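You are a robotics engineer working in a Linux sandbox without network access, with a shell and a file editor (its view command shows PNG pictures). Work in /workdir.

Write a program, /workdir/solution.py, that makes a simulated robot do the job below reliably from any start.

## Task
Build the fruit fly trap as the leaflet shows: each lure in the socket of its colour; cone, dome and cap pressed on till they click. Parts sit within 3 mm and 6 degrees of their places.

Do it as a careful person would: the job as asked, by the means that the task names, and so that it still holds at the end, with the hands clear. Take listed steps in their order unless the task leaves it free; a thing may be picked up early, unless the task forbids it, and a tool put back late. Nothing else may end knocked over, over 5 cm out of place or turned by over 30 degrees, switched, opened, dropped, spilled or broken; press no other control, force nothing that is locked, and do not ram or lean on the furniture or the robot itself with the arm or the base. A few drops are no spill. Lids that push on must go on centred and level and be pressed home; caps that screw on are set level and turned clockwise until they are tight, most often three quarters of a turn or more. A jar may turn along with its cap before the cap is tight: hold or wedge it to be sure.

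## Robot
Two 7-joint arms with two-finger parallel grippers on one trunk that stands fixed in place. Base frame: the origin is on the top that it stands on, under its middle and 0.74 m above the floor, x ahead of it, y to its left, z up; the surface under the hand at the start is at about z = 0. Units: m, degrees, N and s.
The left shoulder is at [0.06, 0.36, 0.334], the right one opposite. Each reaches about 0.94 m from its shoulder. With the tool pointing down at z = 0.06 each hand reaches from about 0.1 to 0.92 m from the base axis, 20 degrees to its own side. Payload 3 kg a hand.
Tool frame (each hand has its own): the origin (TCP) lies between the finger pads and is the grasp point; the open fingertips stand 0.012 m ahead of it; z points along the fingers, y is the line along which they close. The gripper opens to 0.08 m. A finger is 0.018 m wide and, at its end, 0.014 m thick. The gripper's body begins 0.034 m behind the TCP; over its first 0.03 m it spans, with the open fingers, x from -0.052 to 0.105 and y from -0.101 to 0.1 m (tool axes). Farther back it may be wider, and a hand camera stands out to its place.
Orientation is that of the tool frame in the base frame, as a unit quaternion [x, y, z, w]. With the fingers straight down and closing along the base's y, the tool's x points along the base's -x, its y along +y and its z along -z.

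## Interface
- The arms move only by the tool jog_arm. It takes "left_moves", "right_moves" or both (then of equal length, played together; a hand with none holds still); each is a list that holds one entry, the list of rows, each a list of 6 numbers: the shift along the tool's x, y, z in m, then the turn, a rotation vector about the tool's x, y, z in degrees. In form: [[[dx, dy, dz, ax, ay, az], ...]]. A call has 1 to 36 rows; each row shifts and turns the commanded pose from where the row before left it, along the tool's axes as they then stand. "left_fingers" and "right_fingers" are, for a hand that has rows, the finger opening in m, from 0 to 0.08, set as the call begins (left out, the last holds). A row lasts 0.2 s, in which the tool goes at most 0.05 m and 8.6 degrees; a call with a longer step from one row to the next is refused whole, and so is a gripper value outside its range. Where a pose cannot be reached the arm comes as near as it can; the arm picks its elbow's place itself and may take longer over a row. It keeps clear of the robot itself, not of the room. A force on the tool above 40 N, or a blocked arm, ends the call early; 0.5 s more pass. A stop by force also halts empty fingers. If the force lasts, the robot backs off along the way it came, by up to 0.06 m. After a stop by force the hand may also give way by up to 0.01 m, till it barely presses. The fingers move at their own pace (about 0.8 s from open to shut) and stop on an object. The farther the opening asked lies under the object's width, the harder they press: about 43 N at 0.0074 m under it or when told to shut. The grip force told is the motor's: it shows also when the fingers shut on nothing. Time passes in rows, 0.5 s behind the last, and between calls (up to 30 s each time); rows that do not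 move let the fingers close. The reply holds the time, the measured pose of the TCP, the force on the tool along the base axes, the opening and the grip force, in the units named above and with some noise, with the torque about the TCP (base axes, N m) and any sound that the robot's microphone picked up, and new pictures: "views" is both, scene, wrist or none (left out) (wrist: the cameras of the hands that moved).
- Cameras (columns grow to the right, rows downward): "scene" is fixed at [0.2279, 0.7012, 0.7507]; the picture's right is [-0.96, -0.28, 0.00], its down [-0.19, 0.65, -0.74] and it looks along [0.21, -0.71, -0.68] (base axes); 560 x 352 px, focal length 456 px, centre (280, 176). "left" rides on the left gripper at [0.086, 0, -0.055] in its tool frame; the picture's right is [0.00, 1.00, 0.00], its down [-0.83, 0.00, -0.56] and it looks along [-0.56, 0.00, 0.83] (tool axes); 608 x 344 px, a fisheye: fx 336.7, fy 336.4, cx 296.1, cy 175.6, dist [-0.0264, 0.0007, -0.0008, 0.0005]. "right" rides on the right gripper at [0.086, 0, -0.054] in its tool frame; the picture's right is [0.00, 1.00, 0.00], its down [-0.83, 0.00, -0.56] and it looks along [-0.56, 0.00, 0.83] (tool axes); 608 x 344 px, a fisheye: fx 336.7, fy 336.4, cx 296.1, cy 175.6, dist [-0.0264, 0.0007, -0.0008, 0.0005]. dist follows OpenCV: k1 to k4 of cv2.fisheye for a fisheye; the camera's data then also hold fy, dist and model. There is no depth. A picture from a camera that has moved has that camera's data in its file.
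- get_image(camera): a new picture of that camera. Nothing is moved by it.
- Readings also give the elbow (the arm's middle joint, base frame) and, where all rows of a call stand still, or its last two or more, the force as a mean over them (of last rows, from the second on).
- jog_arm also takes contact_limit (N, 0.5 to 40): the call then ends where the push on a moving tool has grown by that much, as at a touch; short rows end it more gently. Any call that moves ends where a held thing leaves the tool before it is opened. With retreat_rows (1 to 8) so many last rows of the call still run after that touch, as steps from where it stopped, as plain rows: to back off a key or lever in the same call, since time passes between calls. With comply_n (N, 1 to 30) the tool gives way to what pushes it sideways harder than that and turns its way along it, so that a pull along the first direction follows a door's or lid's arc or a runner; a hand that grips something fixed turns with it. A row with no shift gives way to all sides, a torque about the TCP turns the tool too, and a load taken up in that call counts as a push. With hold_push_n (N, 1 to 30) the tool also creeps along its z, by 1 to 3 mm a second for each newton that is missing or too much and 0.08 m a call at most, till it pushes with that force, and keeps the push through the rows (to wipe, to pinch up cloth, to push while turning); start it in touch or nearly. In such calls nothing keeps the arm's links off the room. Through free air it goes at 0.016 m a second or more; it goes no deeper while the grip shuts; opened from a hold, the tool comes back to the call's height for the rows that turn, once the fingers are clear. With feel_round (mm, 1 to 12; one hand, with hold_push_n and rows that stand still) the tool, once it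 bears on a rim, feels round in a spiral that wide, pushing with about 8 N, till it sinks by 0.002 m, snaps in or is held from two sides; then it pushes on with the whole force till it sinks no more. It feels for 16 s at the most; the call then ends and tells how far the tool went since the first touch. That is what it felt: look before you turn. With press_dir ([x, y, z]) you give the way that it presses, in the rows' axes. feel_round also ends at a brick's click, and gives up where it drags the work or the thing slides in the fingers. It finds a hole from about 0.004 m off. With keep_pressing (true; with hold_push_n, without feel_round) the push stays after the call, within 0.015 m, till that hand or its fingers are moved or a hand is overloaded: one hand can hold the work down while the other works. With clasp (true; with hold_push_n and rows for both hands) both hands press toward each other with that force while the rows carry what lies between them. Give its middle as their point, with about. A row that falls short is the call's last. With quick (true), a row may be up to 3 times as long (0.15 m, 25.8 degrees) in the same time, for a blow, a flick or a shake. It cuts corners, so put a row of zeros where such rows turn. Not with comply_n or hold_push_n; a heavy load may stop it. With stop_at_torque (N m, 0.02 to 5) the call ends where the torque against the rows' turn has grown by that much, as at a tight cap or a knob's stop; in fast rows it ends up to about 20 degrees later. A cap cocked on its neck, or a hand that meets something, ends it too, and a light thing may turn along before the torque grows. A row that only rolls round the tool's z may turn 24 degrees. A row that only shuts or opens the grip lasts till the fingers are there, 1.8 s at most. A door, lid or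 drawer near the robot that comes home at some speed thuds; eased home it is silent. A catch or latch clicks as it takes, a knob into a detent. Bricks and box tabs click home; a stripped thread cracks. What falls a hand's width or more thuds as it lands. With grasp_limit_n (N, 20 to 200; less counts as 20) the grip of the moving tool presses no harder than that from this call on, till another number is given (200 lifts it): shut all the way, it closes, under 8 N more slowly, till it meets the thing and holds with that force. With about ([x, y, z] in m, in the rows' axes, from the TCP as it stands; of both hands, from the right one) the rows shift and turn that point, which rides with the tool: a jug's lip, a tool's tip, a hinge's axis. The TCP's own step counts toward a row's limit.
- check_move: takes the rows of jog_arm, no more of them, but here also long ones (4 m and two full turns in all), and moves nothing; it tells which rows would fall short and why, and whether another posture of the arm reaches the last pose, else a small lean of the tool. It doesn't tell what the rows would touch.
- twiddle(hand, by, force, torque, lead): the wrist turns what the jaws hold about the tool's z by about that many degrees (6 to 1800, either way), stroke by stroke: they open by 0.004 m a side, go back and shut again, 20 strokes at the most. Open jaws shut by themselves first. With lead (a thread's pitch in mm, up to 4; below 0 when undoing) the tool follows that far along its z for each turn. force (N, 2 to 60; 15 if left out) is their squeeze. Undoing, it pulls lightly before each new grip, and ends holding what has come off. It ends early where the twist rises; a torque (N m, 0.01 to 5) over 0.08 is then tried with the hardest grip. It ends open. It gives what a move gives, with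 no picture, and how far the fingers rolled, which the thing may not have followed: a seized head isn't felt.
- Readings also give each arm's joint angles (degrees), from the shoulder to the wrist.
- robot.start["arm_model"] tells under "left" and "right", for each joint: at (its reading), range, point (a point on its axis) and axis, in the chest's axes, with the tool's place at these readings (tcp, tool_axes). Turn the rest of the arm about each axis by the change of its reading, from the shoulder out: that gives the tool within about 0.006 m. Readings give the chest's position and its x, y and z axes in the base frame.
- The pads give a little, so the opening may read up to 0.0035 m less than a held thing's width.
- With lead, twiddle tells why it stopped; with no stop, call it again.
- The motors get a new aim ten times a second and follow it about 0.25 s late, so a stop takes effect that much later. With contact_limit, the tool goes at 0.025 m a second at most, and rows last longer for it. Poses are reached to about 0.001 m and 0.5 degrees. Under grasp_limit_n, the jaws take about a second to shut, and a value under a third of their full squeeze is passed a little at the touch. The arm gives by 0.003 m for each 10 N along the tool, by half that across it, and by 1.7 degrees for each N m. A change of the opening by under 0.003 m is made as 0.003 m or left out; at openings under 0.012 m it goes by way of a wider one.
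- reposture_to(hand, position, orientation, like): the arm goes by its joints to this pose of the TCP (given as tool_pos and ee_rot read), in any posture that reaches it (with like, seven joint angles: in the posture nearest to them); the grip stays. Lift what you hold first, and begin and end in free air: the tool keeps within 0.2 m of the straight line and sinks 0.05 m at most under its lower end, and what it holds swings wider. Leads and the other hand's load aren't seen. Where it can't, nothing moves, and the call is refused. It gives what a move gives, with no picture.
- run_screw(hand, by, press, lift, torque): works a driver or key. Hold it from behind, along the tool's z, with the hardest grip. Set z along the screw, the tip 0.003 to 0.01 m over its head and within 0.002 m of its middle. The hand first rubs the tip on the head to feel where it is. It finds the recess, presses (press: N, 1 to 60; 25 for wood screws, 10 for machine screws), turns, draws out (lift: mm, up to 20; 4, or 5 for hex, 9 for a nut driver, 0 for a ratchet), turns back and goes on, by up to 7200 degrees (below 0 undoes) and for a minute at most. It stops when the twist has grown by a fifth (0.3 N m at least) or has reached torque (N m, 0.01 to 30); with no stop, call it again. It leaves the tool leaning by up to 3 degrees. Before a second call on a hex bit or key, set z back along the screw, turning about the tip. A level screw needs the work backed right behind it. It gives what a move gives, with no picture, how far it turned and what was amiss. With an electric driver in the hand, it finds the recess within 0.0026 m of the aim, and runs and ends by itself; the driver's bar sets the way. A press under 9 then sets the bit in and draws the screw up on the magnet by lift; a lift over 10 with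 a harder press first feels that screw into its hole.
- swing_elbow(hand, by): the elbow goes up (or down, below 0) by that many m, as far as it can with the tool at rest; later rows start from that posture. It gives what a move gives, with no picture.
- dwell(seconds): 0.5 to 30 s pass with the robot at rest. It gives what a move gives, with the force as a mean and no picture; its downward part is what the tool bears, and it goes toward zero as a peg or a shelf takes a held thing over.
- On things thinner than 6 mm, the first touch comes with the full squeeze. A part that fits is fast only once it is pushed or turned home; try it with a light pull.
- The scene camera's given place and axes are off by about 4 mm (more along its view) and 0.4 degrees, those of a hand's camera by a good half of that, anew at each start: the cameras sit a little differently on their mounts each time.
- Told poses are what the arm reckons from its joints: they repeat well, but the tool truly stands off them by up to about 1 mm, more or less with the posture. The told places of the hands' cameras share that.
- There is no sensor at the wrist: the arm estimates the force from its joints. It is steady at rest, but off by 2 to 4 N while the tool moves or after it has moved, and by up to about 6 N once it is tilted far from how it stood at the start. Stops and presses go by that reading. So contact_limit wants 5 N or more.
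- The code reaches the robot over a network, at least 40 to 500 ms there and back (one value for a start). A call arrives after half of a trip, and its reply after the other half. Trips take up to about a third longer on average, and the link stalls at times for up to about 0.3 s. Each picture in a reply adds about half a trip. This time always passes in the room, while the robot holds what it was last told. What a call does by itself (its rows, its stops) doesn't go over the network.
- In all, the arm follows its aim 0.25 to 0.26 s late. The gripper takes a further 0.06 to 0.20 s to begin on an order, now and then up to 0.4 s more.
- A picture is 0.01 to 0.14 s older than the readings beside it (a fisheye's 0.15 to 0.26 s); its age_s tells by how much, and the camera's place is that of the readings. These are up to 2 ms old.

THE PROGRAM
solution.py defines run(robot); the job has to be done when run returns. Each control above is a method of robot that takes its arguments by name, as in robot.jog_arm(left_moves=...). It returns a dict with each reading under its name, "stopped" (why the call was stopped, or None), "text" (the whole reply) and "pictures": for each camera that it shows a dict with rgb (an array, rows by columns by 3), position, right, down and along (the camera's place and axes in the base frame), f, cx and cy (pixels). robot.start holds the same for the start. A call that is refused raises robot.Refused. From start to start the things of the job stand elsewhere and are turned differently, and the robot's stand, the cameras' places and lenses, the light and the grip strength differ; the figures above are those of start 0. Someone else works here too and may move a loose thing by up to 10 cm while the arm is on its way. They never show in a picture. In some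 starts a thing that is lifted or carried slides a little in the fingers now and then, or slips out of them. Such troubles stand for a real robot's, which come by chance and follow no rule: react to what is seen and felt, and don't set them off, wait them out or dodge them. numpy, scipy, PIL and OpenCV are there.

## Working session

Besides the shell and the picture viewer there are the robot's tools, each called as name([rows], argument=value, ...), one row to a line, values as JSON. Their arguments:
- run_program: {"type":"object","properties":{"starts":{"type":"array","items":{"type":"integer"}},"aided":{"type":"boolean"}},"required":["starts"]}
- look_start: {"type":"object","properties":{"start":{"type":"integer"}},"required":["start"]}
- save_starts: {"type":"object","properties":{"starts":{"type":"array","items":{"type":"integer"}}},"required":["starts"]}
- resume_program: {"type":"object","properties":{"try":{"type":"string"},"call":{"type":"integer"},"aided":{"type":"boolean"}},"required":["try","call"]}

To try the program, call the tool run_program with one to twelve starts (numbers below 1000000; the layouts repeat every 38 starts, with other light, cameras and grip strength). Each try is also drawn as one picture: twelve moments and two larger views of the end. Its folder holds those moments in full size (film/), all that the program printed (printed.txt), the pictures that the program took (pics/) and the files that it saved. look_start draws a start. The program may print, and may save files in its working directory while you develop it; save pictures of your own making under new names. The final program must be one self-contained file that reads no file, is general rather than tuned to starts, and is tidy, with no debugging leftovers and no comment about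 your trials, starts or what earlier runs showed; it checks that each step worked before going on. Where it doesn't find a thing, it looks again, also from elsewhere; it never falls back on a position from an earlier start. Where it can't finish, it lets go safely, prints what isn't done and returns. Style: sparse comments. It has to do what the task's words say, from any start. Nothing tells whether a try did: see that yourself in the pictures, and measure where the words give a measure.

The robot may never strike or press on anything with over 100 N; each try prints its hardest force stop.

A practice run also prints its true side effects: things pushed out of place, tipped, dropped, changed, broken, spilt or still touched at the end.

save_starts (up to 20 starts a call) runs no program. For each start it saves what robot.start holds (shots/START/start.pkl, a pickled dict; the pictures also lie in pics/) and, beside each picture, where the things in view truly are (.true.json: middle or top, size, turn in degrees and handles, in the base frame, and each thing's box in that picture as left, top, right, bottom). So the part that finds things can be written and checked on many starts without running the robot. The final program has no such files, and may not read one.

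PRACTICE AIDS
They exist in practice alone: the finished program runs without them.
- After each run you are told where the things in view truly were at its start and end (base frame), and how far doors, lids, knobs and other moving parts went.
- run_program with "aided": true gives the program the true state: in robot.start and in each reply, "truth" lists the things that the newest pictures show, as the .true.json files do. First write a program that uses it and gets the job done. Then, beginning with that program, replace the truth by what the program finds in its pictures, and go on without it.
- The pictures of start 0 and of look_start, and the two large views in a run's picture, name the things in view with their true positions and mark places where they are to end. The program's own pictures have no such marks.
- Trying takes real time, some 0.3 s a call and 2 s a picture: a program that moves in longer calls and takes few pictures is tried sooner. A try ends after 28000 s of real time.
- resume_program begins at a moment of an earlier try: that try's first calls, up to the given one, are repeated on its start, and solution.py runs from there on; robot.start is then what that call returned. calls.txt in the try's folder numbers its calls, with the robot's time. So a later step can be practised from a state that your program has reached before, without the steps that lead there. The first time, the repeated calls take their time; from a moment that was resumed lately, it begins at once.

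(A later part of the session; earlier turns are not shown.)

View /tmp/m1.png

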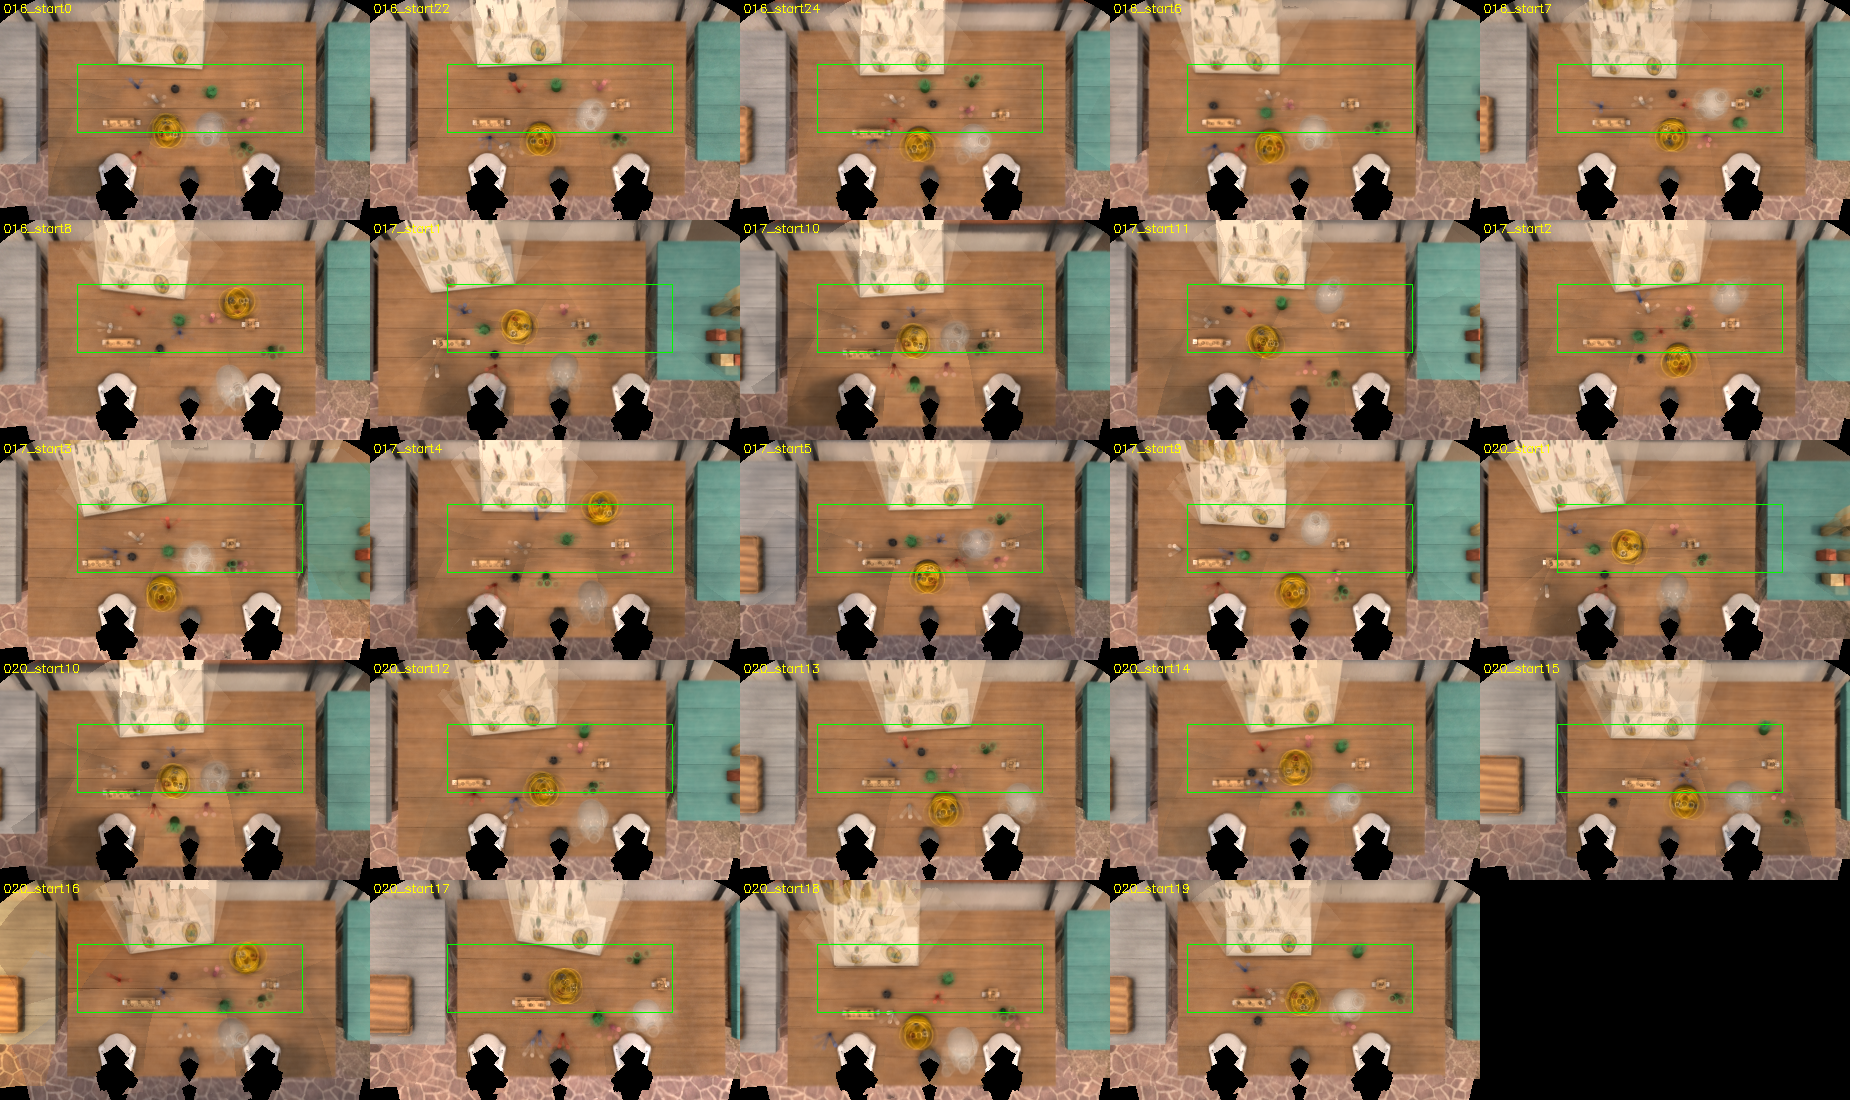

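```bash
cd /workdir; ls . src dev; wc -l src/*; cat mk.sh; cat src/a_head.py src/b_arm.py src/c_world.py
```

```text
.:
dev
mk.sh
montage.py
pics
runs
shots
solution.py
src
start0
tab.py

dev:
base.py
cam.py
col.py
col2.py
cover.py
data.py
exp1.py
exp2.py
exp3.py
exp4.py
exp5.py
exp6.py
exp7.py
exp8.py
exp9.py
hook.py
kin.py
lib.py
load.py
mc.py
mont.py
plot.py
pm.py
shape.py
shape2.py
sub.py
sv.py
t.py
t10.py
t11.py
t12.py
t13.py
t14.py
t2.py
t3.py
t4.py
t5.py
t6.py
t7.py
t8.py
t9.py
tab2.py
tplan.py
truth.py
tsurvey.py

src:
a_head.py
b_arm.py
c_world.py
d_plan.py
d_tgrasp.py
e_view.py
f_fit.py
g_arms.py
h_bench.py
i_job.py
   47 src/a_head.py
  120 src/b_arm.py
  187 src/c_world.py
   96 src/d_plan.py
  171 src/d_tgrasp.py
  147 src/e_view.py
  280 src/f_fit.py
   78 src/g_arms.py
   91 src/h_bench.py
  333 src/i_job.py
 1550 total
#!/bin/bash
cd /workdir
if [ "$1" = final ]; then cat src/*.py > solution.py; else cat src/*.py dev/hook.py > solution.py; fi
python -c "import ast;ast.parse(open('solution.py').read())"
"""Builds the fruit fly trap: cone, three lures, dome, wick cage, wick, cap."""
from contextlib import suppress
from dataclasses import dataclass, field, replace

import cv2
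import numpy as np
from scipy.linalg import block_diag
from scipy.ndimage import gaussian_filter, gaussian_filter1d
from scipy.sparse.csgraph import dijkstra
from scipy.spatial.transform import Rotation

HANDS = ("left", "right")
UP = np.array([0.0, 0.0, 1.0])
TOOL_DOWN = np.diag([-1.0, 1.0, -1.0])


def norm(v):
    return np.sqrt((np.asarray(v) ** 2).sum(-1))


def unit(v):
    return v / np.maximum(norm(v), 1e-12)[..., None]


def dot(a, b):
    return (a * b).sum(-1)


def turn(axis, degrees):
    return Rotation.from_rotvec(np.multiply.outer(np.radians(degrees), axis)).as_matrix()


def hand_down(yaw=0.0, pitch=0.0):
    return turn(UP, yaw) @ TOOL_DOWN @ turn([0, 1, 0], pitch)


def frame_about(axis):
    """A rotation whose z is the axis and whose y is level."""
    side = np.cross(UP, axis)
    side = unit(side) if norm(side) > 1e-6 else np.array([0.0, 1.0, 0.0])
    return np.column_stack([np.cross(side, axis), side, axis])


def angle_between(a, b):
    return np.degrees(np.arccos(np.clip(dot(a, b), -1, 1)))


# ---------------------------------------------------------------- arms

# The chain is the right arm's; the left arm is its mirror image.
UPPER_ARM, FOREARM, ELBOW_SET, WRIST_SET, TOOL_LENGTH = 0.316, 0.384, 0.0825, 0.088, 0.207
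SHOULDER = np.array([0.06, -0.36, 0.334])
CHAIN = [(0, 0, 0), (0, 0, -1), (0, UPPER_ARM, 1), (ELBOW_SET, 0, 1),
         (-ELBOW_SET, FOREARM, -1), (0, 0, 1), (WRIST_SET, TOOL_LENGTH, 1)]
MIRROR = {"left": np.array([1.0, -1.0, 1.0]), "right": np.ones(3)}
READING_SIGN = np.array([1, 1, 1, -1, 1, -1, 1])
READING_ZERO = np.array([0, 0, 0, 0, 0, 180, 180])
Q_LOW = np.radians([-164, -99, -164, -174, -164, 1, -29])
Q_HIGH = np.radians([164, 99, 164, -6, 164, 213, 299])
PARKED = np.radians([-25, -30, 0, -105, 0, 80, 155])

# Spheres (x, y, z, radius) that fill each link, in the link's frame.
LINK_SPHERES = [
    [(0, -.075, 0, .058), (0, -.03, 0, .058), (0, -.025, -.065, .056), (0, 0, -.12, .058), (0, 0, -.17, .058)],
    [(0, 0, .03, .058), (0, 0, .075, .058), (0, -.065, .025, .056), (0, -.12, 0, .058), (0, -.17, 0, .058)],
    [(0, 0, -.1, .058), (.025, .015, -.06, .055), (.08, .06, 0, .053), (.08, .02, 0, .053)],
    [(0, 0, .02, .053), (0, 0, .06, .053), (-.055, .05, .02, .055), (-.0825, .1, 0, .058)],
    [(0, 0, -.23, .058), (0, .025, -.19, .052), (0, .06, -.145, .038), (0, .08, -.105, .034),
     (0, .087, -.06, .04), (0, .08, 0, .05), (0, .04, 0, .05)],
    [(0, 0, -.005, .05), (.045, 0, 0, .05), (.088, .035, 0, .05), (.088, -.015, 0, .046)],
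    [(0, 0, -.135, .048), (-.02, -.066, -.128, .025), (.02, -.066, -.128, .025), (0, 0, -.1, .038)],
]
LINK_OF = np.concatenate([[i] * len(spheres) for i, spheres in enumerate(LINK_SPHERES)])
LINK_BALLS = np.concatenate(LINK_SPHERES)
HAND_BODY = np.array(
    [(x, y, -.043, .009) for x in (-.012, .012) for y in np.linspace(-.093, .093, 17)]
    + [(0, y, z, .023) for z in (-.062, -.092) for y in np.linspace(-.082, .082, 7)]
    + [(-.041, y, z, .015) for y in (-.01, .01) for z in (-.056, -.07)]
    + [(.092, y, -.065, .02) for y in (-.009, .009)] + [(.065, 0, -.078, .012), (.043, 0, -.087, .012)])


def finger_spheres(opening):
    half = ([(x, y, z, .005) for x in (-.004, .004) for y in (.005, .01) for z in (.007, -.001)]
            + [(0, .014, -.012, .009), (0, .018, -.024, .01)])
    return np.array([(x, side * (y + opening / 2), z, r) for side in (-1, 1) for x, y, z, r in half])


def carried(spheres, p, R):
    """Centres (n, m, 3) of spheres that ride on the frames p, R."""
    return p[:, None] + spheres[:, :3] @ R.transpose(0, 2, 1)


def link_frames(hand, q):
    q = np.atleast_2d(q)
    x, y, z = (np.tile(e, (len(q), 1)) for e in np.eye(3))
    p, places, axes = SHOULDER, [], []
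    for i, (a, d, twist) in enumerate(CHAIN):
        if twist:
            y, z = twist * z, -twist * y
        p = p + a * x + d * z
        c, s = np.cos(q[:, i:i + 1]), np.sin(q[:, i:i + 1])
        x, y = c * x + s * y, c * y - s * x
        places.append(p)
        axes.append(np.stack([x, y, z], -1))
    return np.stack(places, 1) * MIRROR[hand], np.stack(axes, 1) * MIRROR[hand][:, None]


def tool_pose(hand, q):
    places, axes = link_frames(hand, q)
    return places[:, -1], axes[:, -1] * MIRROR[hand]


def link_centres(hand, q):
    places, axes = link_frames(hand, q)
    return places[:, LINK_OF] + (axes[:, LINK_OF] @ LINK_BALLS[:, :3, None])[..., 0]


def robot_spheres(hand, q, opening):
    """Centres and radii of one whole arm."""
    tool = np.vstack([HAND_BODY, finger_spheres(opening)])
    centres = np.vstack([link_centres(hand, q)[0], carried(tool, *tool_pose(hand, q))[0]])
    return centres, np.r_[LINK_BALLS[:, 3], tool[:, 3]]


def inverse_kinematics(hand, p, R, q7):
    """Postures (n, 4 k, 7) for n poses and k angles of the last joint; NaN where there is none."""
    m = MIRROR[hand]
    p, R = (p * m)[:, None], (R * m * m[:, None])[:, None]
    q7 = np.broadcast_to(q7, (len(p), np.shape(q7)[-1]))
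    x6 = R[..., 0] * np.cos(q7)[..., None] - R[..., 1] * np.sin(q7)[..., None]
    y6 = -R[..., 2]
    span = p + TOOL_LENGTH * y6 - WRIST_SET * x6 - SHOULDER
    upper, fore = np.hypot(UPPER_ARM, ELBOW_SET), np.hypot(FOREARM, ELBOW_SET)
    found = []
    with np.errstate(invalid="ignore"):
        q4 = (np.arccos((upper ** 2 + fore ** 2 - dot(span, span)) / (2 * upper * fore))
              + np.arctan2(UPPER_ARM, ELBOW_SET) + np.arctan2(FOREARM, ELBOW_SET) - 2 * np.pi)
        c4, s4 = np.cos(q4)[..., None], np.sin(q4)[..., None]
        along = FOREARM - ELBOW_SET * s4 + UPPER_ARM * c4
        across = ELBOW_SET * (c4 - 1) + UPPER_ARM * s4
        a, b = dot(span, x6), dot(span, y6)
        for wrist in (1, -1):
            q6 = (np.arctan2(a, b) + wrist * np.arccos(along[..., 0] / np.hypot(a, b)) + 1) % (2 * np.pi) - 1
            c6, s6 = np.cos(q6)[..., None], np.sin(q6)[..., None]
            z5, x5 = x6 * s6 + y6 * c6, x6 * c6 - y6 * s6
            x4 = unit((span - along * z5) * np.sign(across))
            q5 = np.arctan2(-dot(x5, np.cross(x4, z5)), dot(x5, x4))
            x3, z3 = x4 * c4 - z5 * s4, x4 * s4 + z5 * c4
            for shoulder in (1, -1):
                q1 = np.arctan2(shoulder * z3[..., 1], shoulder * z3[..., 0])
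                q2 = shoulder * np.arccos(z3[..., 2])
                z2 = np.stack([-np.sin(q1), np.cos(q1), 0 * q1], -1)
                q3 = np.arctan2(dot(x3, z2), dot(x3, np.cross(z2, z3)))
                found.append(np.stack([q1, q2, q3, q4, q5, q6, q7], -1))
    return np.concatenate(found, 1)


def posture_cost(q):
    """Low for an upright arm that is far from its joint limits; infinite outside them."""
    room = np.degrees(np.minimum(q - Q_LOW, Q_HIGH - q))
    tight = np.maximum(0, 1 - room / [25, 20, 25, 12, 25, 20, 25]) ** 2
    stretched = np.maximum(0, np.degrees(q[..., 3]) + 45) / 15
    twisted = 0.25 * q[..., 2] ** 2 + 0.3 * q[..., 4] ** 2 + 0.1 * q[..., 0] ** 2
    cost = 4 * tight.sum(-1) + stretched ** 2 + twisted + np.maximum(0, np.abs(q[..., 1]) - 1.2) * 2
    return np.where((room > 2.5).all(-1), cost, np.inf)


# ---------------------------------------------------------------- parts and obstacles

BOWL, CONE, DOME, CAGE, WICK, CAP = "bowl", "cone", "dome", "cage", "wick", "cap"
TRAP = "trap"  # the bowl with the dome on
RIM = "rim"  # what shows of the bowl through the held dome
RED, WHITE, BLUE = "red lure", "white lure", "blue lure"
LURES = (RED, WHITE, BLUE)
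SOCKET_ANGLE = {RED: 90, WHITE: 210, BLUE: 330}
SOCKET_CIRCLE = 0.040

COLOUR = {BOWL: "yellow", CONE: "black", DOME: "pale", CAGE: "green", WICK: "pink", CAP: "green",
          RED: "red", WHITE: "pale", BLUE: "blue", TRAP: "other"}

# Each part's outline (radius, height), from the rim of its underside to the rim of its top.
OUTLINE = {name: np.array(outline) / 1000 for name, outline in {
    BOWL: [(61.8, 0), (68, 39.2), (67.7, 40.2), (62, 40.5), (62, 48)],
    CONE: [(18.7, 0), (18.9, 9.4), (8.9, 30)],
    DOME: [(65.1, 0), (64.9, 48), (59, 59), (54.4, 67), (38, 78.5), (23.5, 85), (23.5, 100), (19.5, 100.3), (19.5, 108)],
    CAGE: [(13.6, 0), (14, 41.4), (19.2, 41.7), (19.2, 52.5), (17.9, 54)],
    WICK: [(8.7, 0), (10.1, 2.5), (10.1, 57.5), (8.9, 60)],
    CAP: [(24.3, 0), (24.4, 34.1), (22.2, 36.7)],
    **{lure: [(6.9, 0), (7.9, 1.5), (7.9, 50.5), (8.7, 50.7), (8.7, 62.5), (7.7, 64)] for lure in LURES},
}.items()}
OUTLINE[RIM] = OUTLINE[BOWL]
OUTLINE[TRAP] = np.vstack([OUTLINE[BOWL][:3], OUTLINE[DOME] + [0, .0404]])

# The leans of its axis, in degrees, at which a part can rest on the table.
LEANS = {BOWL: [0], TRAP: [0], CONE: [0, 90, 120, 180], DOME: [0, 91, 180], CAGE: [0, 84, 180], WICK: [0, 90],
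         CAP: [0, 90, 140], **{lure: [0, 89] for lure in LURES}}

# Each part as stacked rings (inner radius, outer radius, bottom, top).
BULK = {
    BOWL: [(.058, .068, 0, .048), (0, .052, 0, .025), (0, .015, 0, .045)],
    CONE: [(0, .019, 0, .014), (0, .017, 0, .022), (0, .013, 0, .030)],
    DOME: [(0, .067, 0, .058), (0, .061, 0, .068), (0, .055, 0, .075), (0, .045, 0, .081),
           (0, .033, 0, .086), (0, .0245, 0, .108)],
    CAGE: [(0, .019, .040, .054), (0, .015, 0, .054)],
    WICK: [(0, .010, 0, .060)],
    CAP: [(0, .0245, 0, .037), (0, .013, 0, .057)],
    **{lure: [(0, .0085, 0, .064)] for lure in LURES},
}
BULK[TRAP] = [(0, .068, 0, .041)] + [(0, radius, .04, top + .04) for _, radius, _, top in BULK[DOME]]


# How high each part's foot is in the finished trap, where it can first touch, and where it clears the rest.
SEAT, MOUTH, OVER = ({name: heights[i] for name, heights in {
    CONE: (.034, .045, .08), DOME: (.04, .048, .095), CAGE: (.106, .148, .178), WICK: (.11, .16, .19),
    CAP: (.14, .17, .2), **{lure: (.004, .025, .088) for lure in LURES}}.items()} for i in range(3))


@dataclass
class Pose:
    """Where a round part is: the middle of its underside, its axis and, for the bowl, its turn."""
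    foot: np.ndarray
    axis: np.ndarray = field(default_factory=UP.copy)
    yaw: float = 0.0

    def at(self, height):
        return self.foot + height * self.axis

    def into_base(self, p, R):
        return replace(self, foot=p + R @ self.foot, axis=R @ self.axis)

    def into_tool(self, p, R):
        return replace(self, foot=R.T @ (self.foot - p), axis=R.T @ self.axis)


def resting(name, spot, lean=0.0, heading=0.0):
    """The part at rest on the table with its middle over the spot."""
    axis = turn(UP, heading) @ turn([0, 1, 0], lean) @ UP
    radius, height = np.vstack([OUTLINE[name], [(.003, BULK[name][-1][3])] * (name == CAP) or OUTLINE[name]]).T
    foot = np.array([*spot[:2], 0]) - axis * OUTLINE[name][-1, 1] / 2
    foot[2] = (radius * np.hypot(*axis[:2]) - height * axis[2]).max()
    return Pose(foot, axis)


def middle(name, pose):
    return pose.at(OUTLINE[name][-1, 1] / 2)


def socket(bowl, lure):
    return bowl.foot + turn(UP, bowl.yaw + SOCKET_ANGLE[lure]) @ [SOCKET_CIRCLE, 0, 0]


def raised(pose, height):
    return replace(pose, foot=pose.foot + height * UP)


def seat_of(name, bowl):
    return Pose((socket(bowl, name) if name in LURES else bowl.foot) + SEAT[name] * UP)


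def load_spheres(name, pose):
    """Spheres that wrap a held part."""
    if name == DOME:
        ring = np.linspace(0, 2 * np.pi, 16, endpoint=False)
        balls = [(.052 * np.cos(a), .052 * np.sin(a), z, .017) for a in ring for z in (.014, .045)]
        balls.append((0, 0, .045, .045))
    else:
        radius, height = np.max(BULK[name], 0)[[1, 3]]
        balls = [(0, 0, z, radius * 1.1) for z in np.linspace(.7 * radius, height - radius, 6)]
    balls = np.array(balls)
    return np.column_stack([pose.foot + balls[:, :3] @ frame_about(pose.axis).T, balls[:, 3]])


def box(centre, half, R=np.eye(3)):
    return np.array(centre, float), np.array(half, float), R


# The robot's own feet and the camera post between them.
POST = Pose(np.array([-.01, 0, .1]), unit(np.array([-.155, 0, .71])))
FIXED_RINGS = [(Pose(np.zeros(3)), [(0, .052, 0, .09)]), (POST, [(0, .022, 0, .95)])] + [
    (Pose(SHOULDER * MIRROR[hand] * [1, 1, 0]), [(0, .091, 0, .17)]) for hand in HANDS]
FIXED_BOXES = [box([-.018, 0, .098], [.095, .032, .02]), box([-.12, 0, .9], [.07, .1, .07])] + [
    box(np.array(centre) * MIRROR[hand], half) for hand in HANDS
    for centre, half in (([-.005, -.36, .012], [.095, .095, .014]), ([-.01, -.36, .04], [.075, .07, .045]))]
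ROOM_FRONT, ROOM_SIDE, ROOM_LOW = 0.86, 0.88, 0.42
OVER_TABLE = np.array([0, 0, .04, .04, .03, .018, .008])  # how far each link keeps from the table


def ring_distance(X, pose, rings):
    d = X - pose.foot
    z = d @ pose.axis
    r = np.sqrt(np.maximum(dot(d, d) - z * z, 0))
    return np.min([np.hypot(np.maximum(np.maximum(r - outer, inner - r), 0),
                            np.maximum(np.maximum(z - top, bottom - z), 0)) for inner, outer, bottom, top in rings], 0)


class Obstacles:
    """Distances to all that one arm has to keep clear of."""

    def __init__(self, parts, boxes, other_arm, shunned=()):
        self.rings = [(pose, BULK[name], 0.0) for name, pose in parts.items()] + [(*r, .008) for r in FIXED_RINGS]
        self.boxes = [(*b, 0.0) for b in boxes] + [(*b, .008) for b in FIXED_BOXES]
        self.other_arm = other_arm
        self.shunned = shunned  # tool poses that have not worked

    def distance(self, X, radii):
        """Least gap of each row of spheres (n, m, 3), the table left out."""
        gap = np.minimum(ROOM_FRONT - X[..., 0], np.maximum(ROOM_SIDE - np.abs(X[..., 1]), X[..., 2] - ROOM_LOW))
        low, high = X.min((0, 1)) - .13, X.max((0, 1)) + .13
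        for pose, rings, pad in self.rings:
            _, outer, _, top = np.max(rings, 0)
            ends = np.array([pose.foot, pose.at(top)])
            if (ends.min(0) - outer < high).all() and (ends.max(0) + outer > low).all():
                gap = np.minimum(gap, ring_distance(X, pose, rings) - pad)
        for centre, half, R, pad in self.boxes:
            reach = np.abs(R) @ half
            if (centre - reach < high).all() and (centre + reach > low).all():
                gap = np.minimum(gap, norm(np.maximum(np.abs((X - centre) @ R) - half, 0)) - pad)
        centres, sizes = self.other_arm
        near = ((centres + sizes[:, None] > low) & (centres - sizes[:, None] < high)).all(1)
        if near.any():
            gap = np.minimum(gap, (pair_distances(X, centres[near]) - sizes[near]).min(-1) - .015)
        return (gap - radii).min(-1)

    def hand_gap(self, p, R, opening, load=None):
        """Clearance of the hand, and of what it holds, at the poses p, R."""
        fingers = finger_spheres(opening)
        spheres = np.vstack([HAND_BODY, fingers] + ([] if load is None else [load]))
        X = carried(spheres, p, R)
        height = X[..., 2] - spheres[:, 3]
        height[:, :len(HAND_BODY)] -= .004
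        height[:, len(HAND_BODY):] += .012  # fingertips and load work right down to the table
        return np.minimum(self.distance(X, spheres[:, 3]), height.min(1))

    def arm_gap(self, hand, q, load=None):
        """Clearance of the links from the room and of the arm from itself."""
        X, radii = link_centres(hand, q), LINK_BALLS[:, 3]
        moving, root, far = LINK_OF >= 2, LINK_OF <= 1, LINK_OF >= 4
        gap = self.distance(X[:, moving], radii[moving]) - .008
        gap = np.minimum(gap, (X[..., 2] - radii - OVER_TABLE[LINK_OF])[:, moving].min(1))
        tool = np.vstack([HAND_BODY[::2], finger_spheres(.06)[::5]] + ([] if load is None else [load]))
        T = carried(tool, *tool_pose(hand, q))
        pairs = [(X[:, far], radii[far], root, .004), (T, tool[:, 3], LINK_OF <= 2, .008),
                 (T, tool[:, 3], (LINK_OF == 3) | (LINK_OF == 4), 0.0)]
        for centres, sizes, others, pad in pairs:
            apart = pair_distances(centres, X[:, others]) - sizes[:, None] - radii[others]
            gap = np.minimum(gap, apart.min((1, 2)) - pad)
        return gap


def pair_distances(A, B):
    squares = dot(A, A)[..., None] + dot(B, B)[..., None, :] - 2 * A @ np.swapaxes(B, -1, -2)
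    return np.sqrt(np.maximum(squares, 0))
```

```bash
cd /workdir; cat src/d_plan.py src/d_tgrasp.py
```

```text
# ---------------------------------------------------------------- planning

LAST_JOINT = np.linspace(Q_LOW[6], Q_HIGH[6], 66)


def gap_cost(gap, least, easy):
    return np.where(gap > least, 5 * np.maximum(0, (easy - gap) / (easy - least)) ** 2, np.inf)


def best_postures(hand, obstacles, p, R, near=None, pull=0.1, load=None, tries=5):
    """The best free posture for each pose, and its cost."""
    n = len(p)
    close = near is not None and pull >= 1
    q7 = near[:, 6:] + np.radians(np.linspace(-30, 30, 25)) if close else LAST_JOINT
    Q = inverse_kinematics(hand, p, R, q7)
    cost = posture_cost(Q)
    if near is not None:
        cost = cost + pull * np.nan_to_num(((Q - near[:, None]) ** 2).sum(-1))
    order = np.argsort(cost, 1)[:, (np.arange(tries) ** 1.6).astype(int)]
    Q, cost = np.take_along_axis(Q, order[..., None], 1), np.take_along_axis(cost, order, 1)
    valid = np.isfinite(cost)
    if valid.any():
        cost[valid] += gap_cost(obstacles.arm_gap(hand, Q[valid], load), .003, .03)
    best = cost.argmin(1)
    return np.nan_to_num(Q[np.arange(n), best]), cost[np.arange(n), best]


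def posture_along(hand, obstacles, p, R, shifts, near=None, load=None):
    """Postures at the poses p and, one from the other, at the poses shifted from them; the worst cost."""
    q, cost = best_postures(hand, obstacles, p, R, near, load=load)
    chain = [q]
    for shift in shifts:
        q, step = best_postures(hand, obstacles, p + shift, R, chain[-1], 2.0, load)
        cost = np.maximum(cost, step)
        chain.append(q)
    return chain, cost


def find_route(hand, obstacles, start, goal, opening, load, rng, barred=()):
    """Joint waypoints from start to goal, by a lazily checked roadmap; None if there is no way."""
    def gaps(q):
        p, R = tool_pose(hand, q)
        return np.minimum(obstacles.hand_gap(p, R, opening, load), obstacles.arm_gap(hand, q, load) + .012)

    ends = np.array([start, goal])
    end_p, end_R = tool_pose(hand, ends)
    end_gap = gaps(ends) - .004

    def free(q):
        p, R = tool_pose(hand, q)
        away = norm(p[:, None] - end_p) + .15 * norm((R[:, None] - end_R).reshape(len(q), 2, 9))
        return gaps(q) > np.minimum(.03, (end_gap + .12 * away).min(1))

    def passable(a, b):
        if any(np.abs(a - u).max() + np.abs(b - v).max() < .15 for u, v in barred):
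            return False
        share = np.linspace(0, 1, 3 + int(np.abs(b - a).sum() / .06))[:, None]
        q = a + (b - a) * share
        p = tool_pose(hand, q)[0]
        stray = norm(p - p[0] - (p[-1] - p[0]) * share).max()
        return stray < .14 and p[:, 2].min() > min(p[0, 2], p[-1, 2]) - .03 and free(q).all()

    if passable(start, goal):
        return [goal]
    nodes = [start, goal]
    for rise in (.04, .08, .14, .22):
        q, cost = best_postures(hand, obstacles, end_p + rise * UP, end_R, ends, 1.0, load)
        nodes += list(q[np.isfinite(cost)])
    seeds = np.array(nodes + [PARKED])
    for spread in (.12, .3, .5):
        a, b = seeds[rng.integers(len(seeds), size=(2, 110))]
        q = a + (b - a) * rng.random((110, 1)) + rng.normal(0, spread, (110, 7))
        q = q[np.isfinite(posture_cost(q))]
        nodes += list(q[free(q)])
        N = np.array(nodes)
        p = tool_pose(hand, N)[0]
        length = (norm((N[:, None] - N) * [1, 1, .7, .8, .5, .5, .25]) + 3 * norm(p[:, None] - p) + .25
                  + .6 * (p[:, None, 2] + p[:, 2]))
        checked = set()
        for _ in range(250):
            total, before = dijkstra(length, indices=0, return_predecessors=True)
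            if not np.isfinite(total[1]):
                break
            path = [1]
            while path[0]:
                path.insert(0, before[path[0]])
            for edge in zip(path, path[1:]):
                if edge not in checked and not passable(N[edge[0]], N[edge[1]]):
                    length[edge] = length[edge[::-1]] = np.inf
                    break
                checked.add(edge)
            else:
                return list(N[path[1:]])
    return None




# ---------------------------------------------------------------- choosing grasps

# Where on its axis a part is held: as a rule, and when it stands on its head.
HOLD = {CONE: (.0135, .004), DOME: (.099, .094), CAGE: (.048, .008), WICK: (.053, .008), CAP: (.027, .015),
        **{lure: (.055, .008) for lure in LURES}}
# Other places by which a part may be drawn out of a tight spot.
WAIST = {CAGE: (.024, .008), WICK: (.03, .008), CAP: (.008,), **{lure: (.034, .02, .006) for lure in LURES}}
# The leans at which a part may be let go on the table, with what each costs.
SET_DOWN = {name: [(0, 0)] + [(lean, 30 + lean / 9) for lean in LEANS[name][1:]] for name in HOLD}
for squat in (CONE, CAP):
    SET_DOWN[squat] += [(12, 5), (24, 10)]
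SPINS = np.arange(0, 360, 15.0)
PITCHES = np.arange(-168, 181, 12.0)
HOVER, LIFT, STEEPEST = 0.07, 0.06, 74
PICK_MARGIN, RELEASE_MARGIN = 0.022, 0.012  # how much wider than the part the fingers open
EASY, RELAY = 7.0, 7.0


@dataclass
class Grip:
    held: Pose  # in the tool's frame
    width: float

    def tool_at(self, pose, spin):
        R = frame_about(pose.axis) @ turn(UP, spin) @ frame_about(self.held.axis).T
        return pose.foot - R @ self.held.foot, R

    def tool_near(self, pose, R):
        """The tool pose that puts the part at the pose with the least turn from R."""
        axis = R @ self.held.axis
        R = turn(unit(np.cross(axis, pose.axis)), angle_between(axis, pose.axis)) @ R
        return pose.foot - R @ self.held.foot, R


@dataclass
class Reach:
    """A way for a hand to take a part from a pose, or to leave it there."""
    cost: float = np.inf
    hand: str = None
    grip: Grip = None
    opening: float = None
    pose: Pose = None
    R: np.ndarray = None
    behind: np.ndarray = None  # the posture drawn back along the fingers
    above: np.ndarray = None  # the posture straight above


def cheapest(ways):
    return min(ways, key=lambda way: way.cost, default=Reach())


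def tip_depth(tilt):
    return .012 * np.cos(np.radians(tilt)) + .009 * np.abs(np.sin(np.radians(tilt)))


def lean_of(pose):
    return angle_between(pose.axis, UP)


def grips(name, pose, pitches, place=None):
    """Grips across the part, with the fingers at these angles to its axis."""
    lean, found = lean_of(pose), []
    place = place or HOLD[name][int(lean > 135)]
    width = 2 * np.interp(place + np.linspace(-.009, .006, 6), *OUTLINE[name].T[::-1]).max()
    for pitch in pitches:
        tilt = abs(lean - abs(pitch))
        height = place + tip_depth(min(abs(pitch), STEEPEST)) - .012
        axis = hand_down(0, pitch).T @ UP
        aside = max(0, tip_depth(tilt) + .0012 - pose.at(height)[2]) if 45 < lean < 135 else 0
        held = Pose(aside * unit(UP - axis * axis[2]) - height * axis, axis)
        body = ring_distance(HAND_BODY[:, :3], held, BULK[name]) - HAND_BODY[:, 3]
        if tilt < STEEPEST and body.min() > .002:
            found.append(Grip(held, width))
    return found


def spare_grips(name, pose):
    """All grips that serve to shift a part: anywhere along it, or by its two ends."""
    found = [grip for place in (None, *WAIST.get(name, ())) for grip in grips(name, pose, PITCHES, place)]
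    length = BULK[name][-1][3]
    if name != DOME:
        found += [Grip(Pose(np.array([0, -length / 2, ahead]), np.array([0, 1.0, 0])), length)
                  for ahead in (0, .006, .0095)]
    return found


def reaches(hand, obstacles, choices, poses, rise, margin, tilt_scale=45, near=None):
    """For each grip, the best way to have the part at one of the poses."""
    options = [(i, pose, p, R) for i, grip in enumerate(choices) for pose in poses
               for p, R in zip(*grip.tool_at(pose, SPINS if len(poses) == 1 else np.array([0, 180])))
               if angle_between(R[:, 2], -UP) < STEEPEST + 1]
    best = [Reach()] * len(choices)
    if not options:
        return best
    index, _, p, R = (np.array(column) for column in zip(*options))
    opening = np.minimum(.08, [choices[i].width + margin for i in index])
    lowest = p[:, 2] - np.abs(R[:, 2]) @ [.009, .01, .012] - np.abs(R[:, 2, 1]) * opening / 2
    cost = np.where(lowest > (0 if len(poses) == 1 else -.005), (angle_between(R[..., 2], -UP) / tilt_scale) ** 2, np.inf)
    failures = sum((norm(p - bad_p) < .03) & (norm((R - bad_R).reshape(-1, 9)) < .6) for bad_p, bad_R in obstacles.shunned)
    cost += np.where(failures > 1, np.inf, 8 * failures)
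    for width in set(opening):
        rows = np.flatnonzero((opening == width) & np.isfinite(cost))
        if len(rows):
            back = -R[rows, :, 2]
            gaps = [obstacles.hand_gap(p[rows] + shift, R[rows], width)
                    for shift in (0, .02 * back, .045 * back, HOVER * back, .03 * UP, rise * UP)]
            cost[rows] += gap_cost(np.min(gaps, 0), .002, .014)
    rows = np.flatnonzero(np.isfinite(cost))
    if len(rows):
        near = None if near is None else np.tile(near, (len(rows), 1))
        chain, strain = posture_along(hand, obstacles, p[rows], R[rows], [-HOVER * R[rows, :, 2], rise * UP], near)
        for row, total, behind, above in zip(rows, cost[rows] + strain, *chain[1:]):
            i, pose = options[row][:2]
            if total < best[i].cost:
                best[i] = Reach(total, hand, choices[i], opening[row], pose, R[row], behind, above)
    return best


def flipped(name, pose):
    return Pose(pose.at(OUTLINE[name][-1, 1]), -pose.axis)


def takes(obstacles, choices, pose, margin=PICK_MARGIN):
    return [take for hand in HANDS for take in reaches(hand, obstacles[hand], choices, [pose], LIFT, margin) if take.hand]


def table_poses(name, spot, lean):
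    return [resting(name, spot, lean, heading) for heading in (SPINS if lean % 180 else [0])]


def free_spots(obstacles, name):
    points = grid((.26, .53, -.46, .47), .02, .02)
    room = obstacles.distance(points.reshape(-1, 1, 3), 0).reshape(points.shape[:2]) - OUTLINE[name][:, 0].max()
    merit = np.minimum(room, .12) - .1 * np.abs(points[..., 0] - .38) - .03 * np.abs(points[..., 1])
    return peaks(points, merit * (room > .035), .11, 0, 7)


def plan_move(name, pose, seat, rise, obstacles):
    """How to take the part, and where on the table to leave it first if it cannot go straight to its seat."""
    def best_pair(starts, poses, *limits):
        pairs = []
        for hand in HANDS:
            own = [take for take in starts if take.hand == hand]
            pairs += zip(own, reaches(hand, obstacles[hand], [take.grip for take in own], poses, *limits))
        return min(((a.cost + b.cost, a, b) for a, b in pairs), key=lambda move: move[0], default=(np.inf, None, None))

    ends = [pose, flipped(name, pose)] if name == WICK and lean_of(pose) > 45 else [pose]
    for pitches, enough in (([0], EASY / 2), (PITCHES, EASY)):
        starts = [take for end in ends for take in takes(obstacles, grips(name, end, pitches), end)]
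        total, take, _ = best_pair(starts, [seat], rise, RELEASE_MARGIN, 14)
        if total < enough:
            return total, take, None
    best = total, take, None
    for spot in free_spots(obstacles[HANDS[0]], name) if starts else []:
        upright = resting(name, spot)
        onward = best_pair(takes(obstacles, grips(name, upright, [0, -12, 12]), upright), [seat], rise, RELEASE_MARGIN, 14)[0]
        onward += RELAY + 3 * norm(spot - pose.foot)
        for lean, penalty in SET_DOWN[name]:
            if onward + penalty < best[0] and (lean == 0 or lean < lean_of(pose) - 45):
                total, take, leave = best_pair(starts, table_poses(name, spot, lean), LIFT, RELEASE_MARGIN)
                best = min(best, (total + onward + penalty, take, leave), key=lambda move: move[0])
    return best


def plan_shift(name, pose, obstacles):
    """Any grasp that gets the part away from where it is."""
    choices = spare_grips(name, pose)
    return cheapest(replace(take, cost=take.cost + doubt) for margin, doubt in ((PICK_MARGIN, 0), (RELEASE_MARGIN, 4))
                    for take in takes(obstacles, choices, pose, margin))
```

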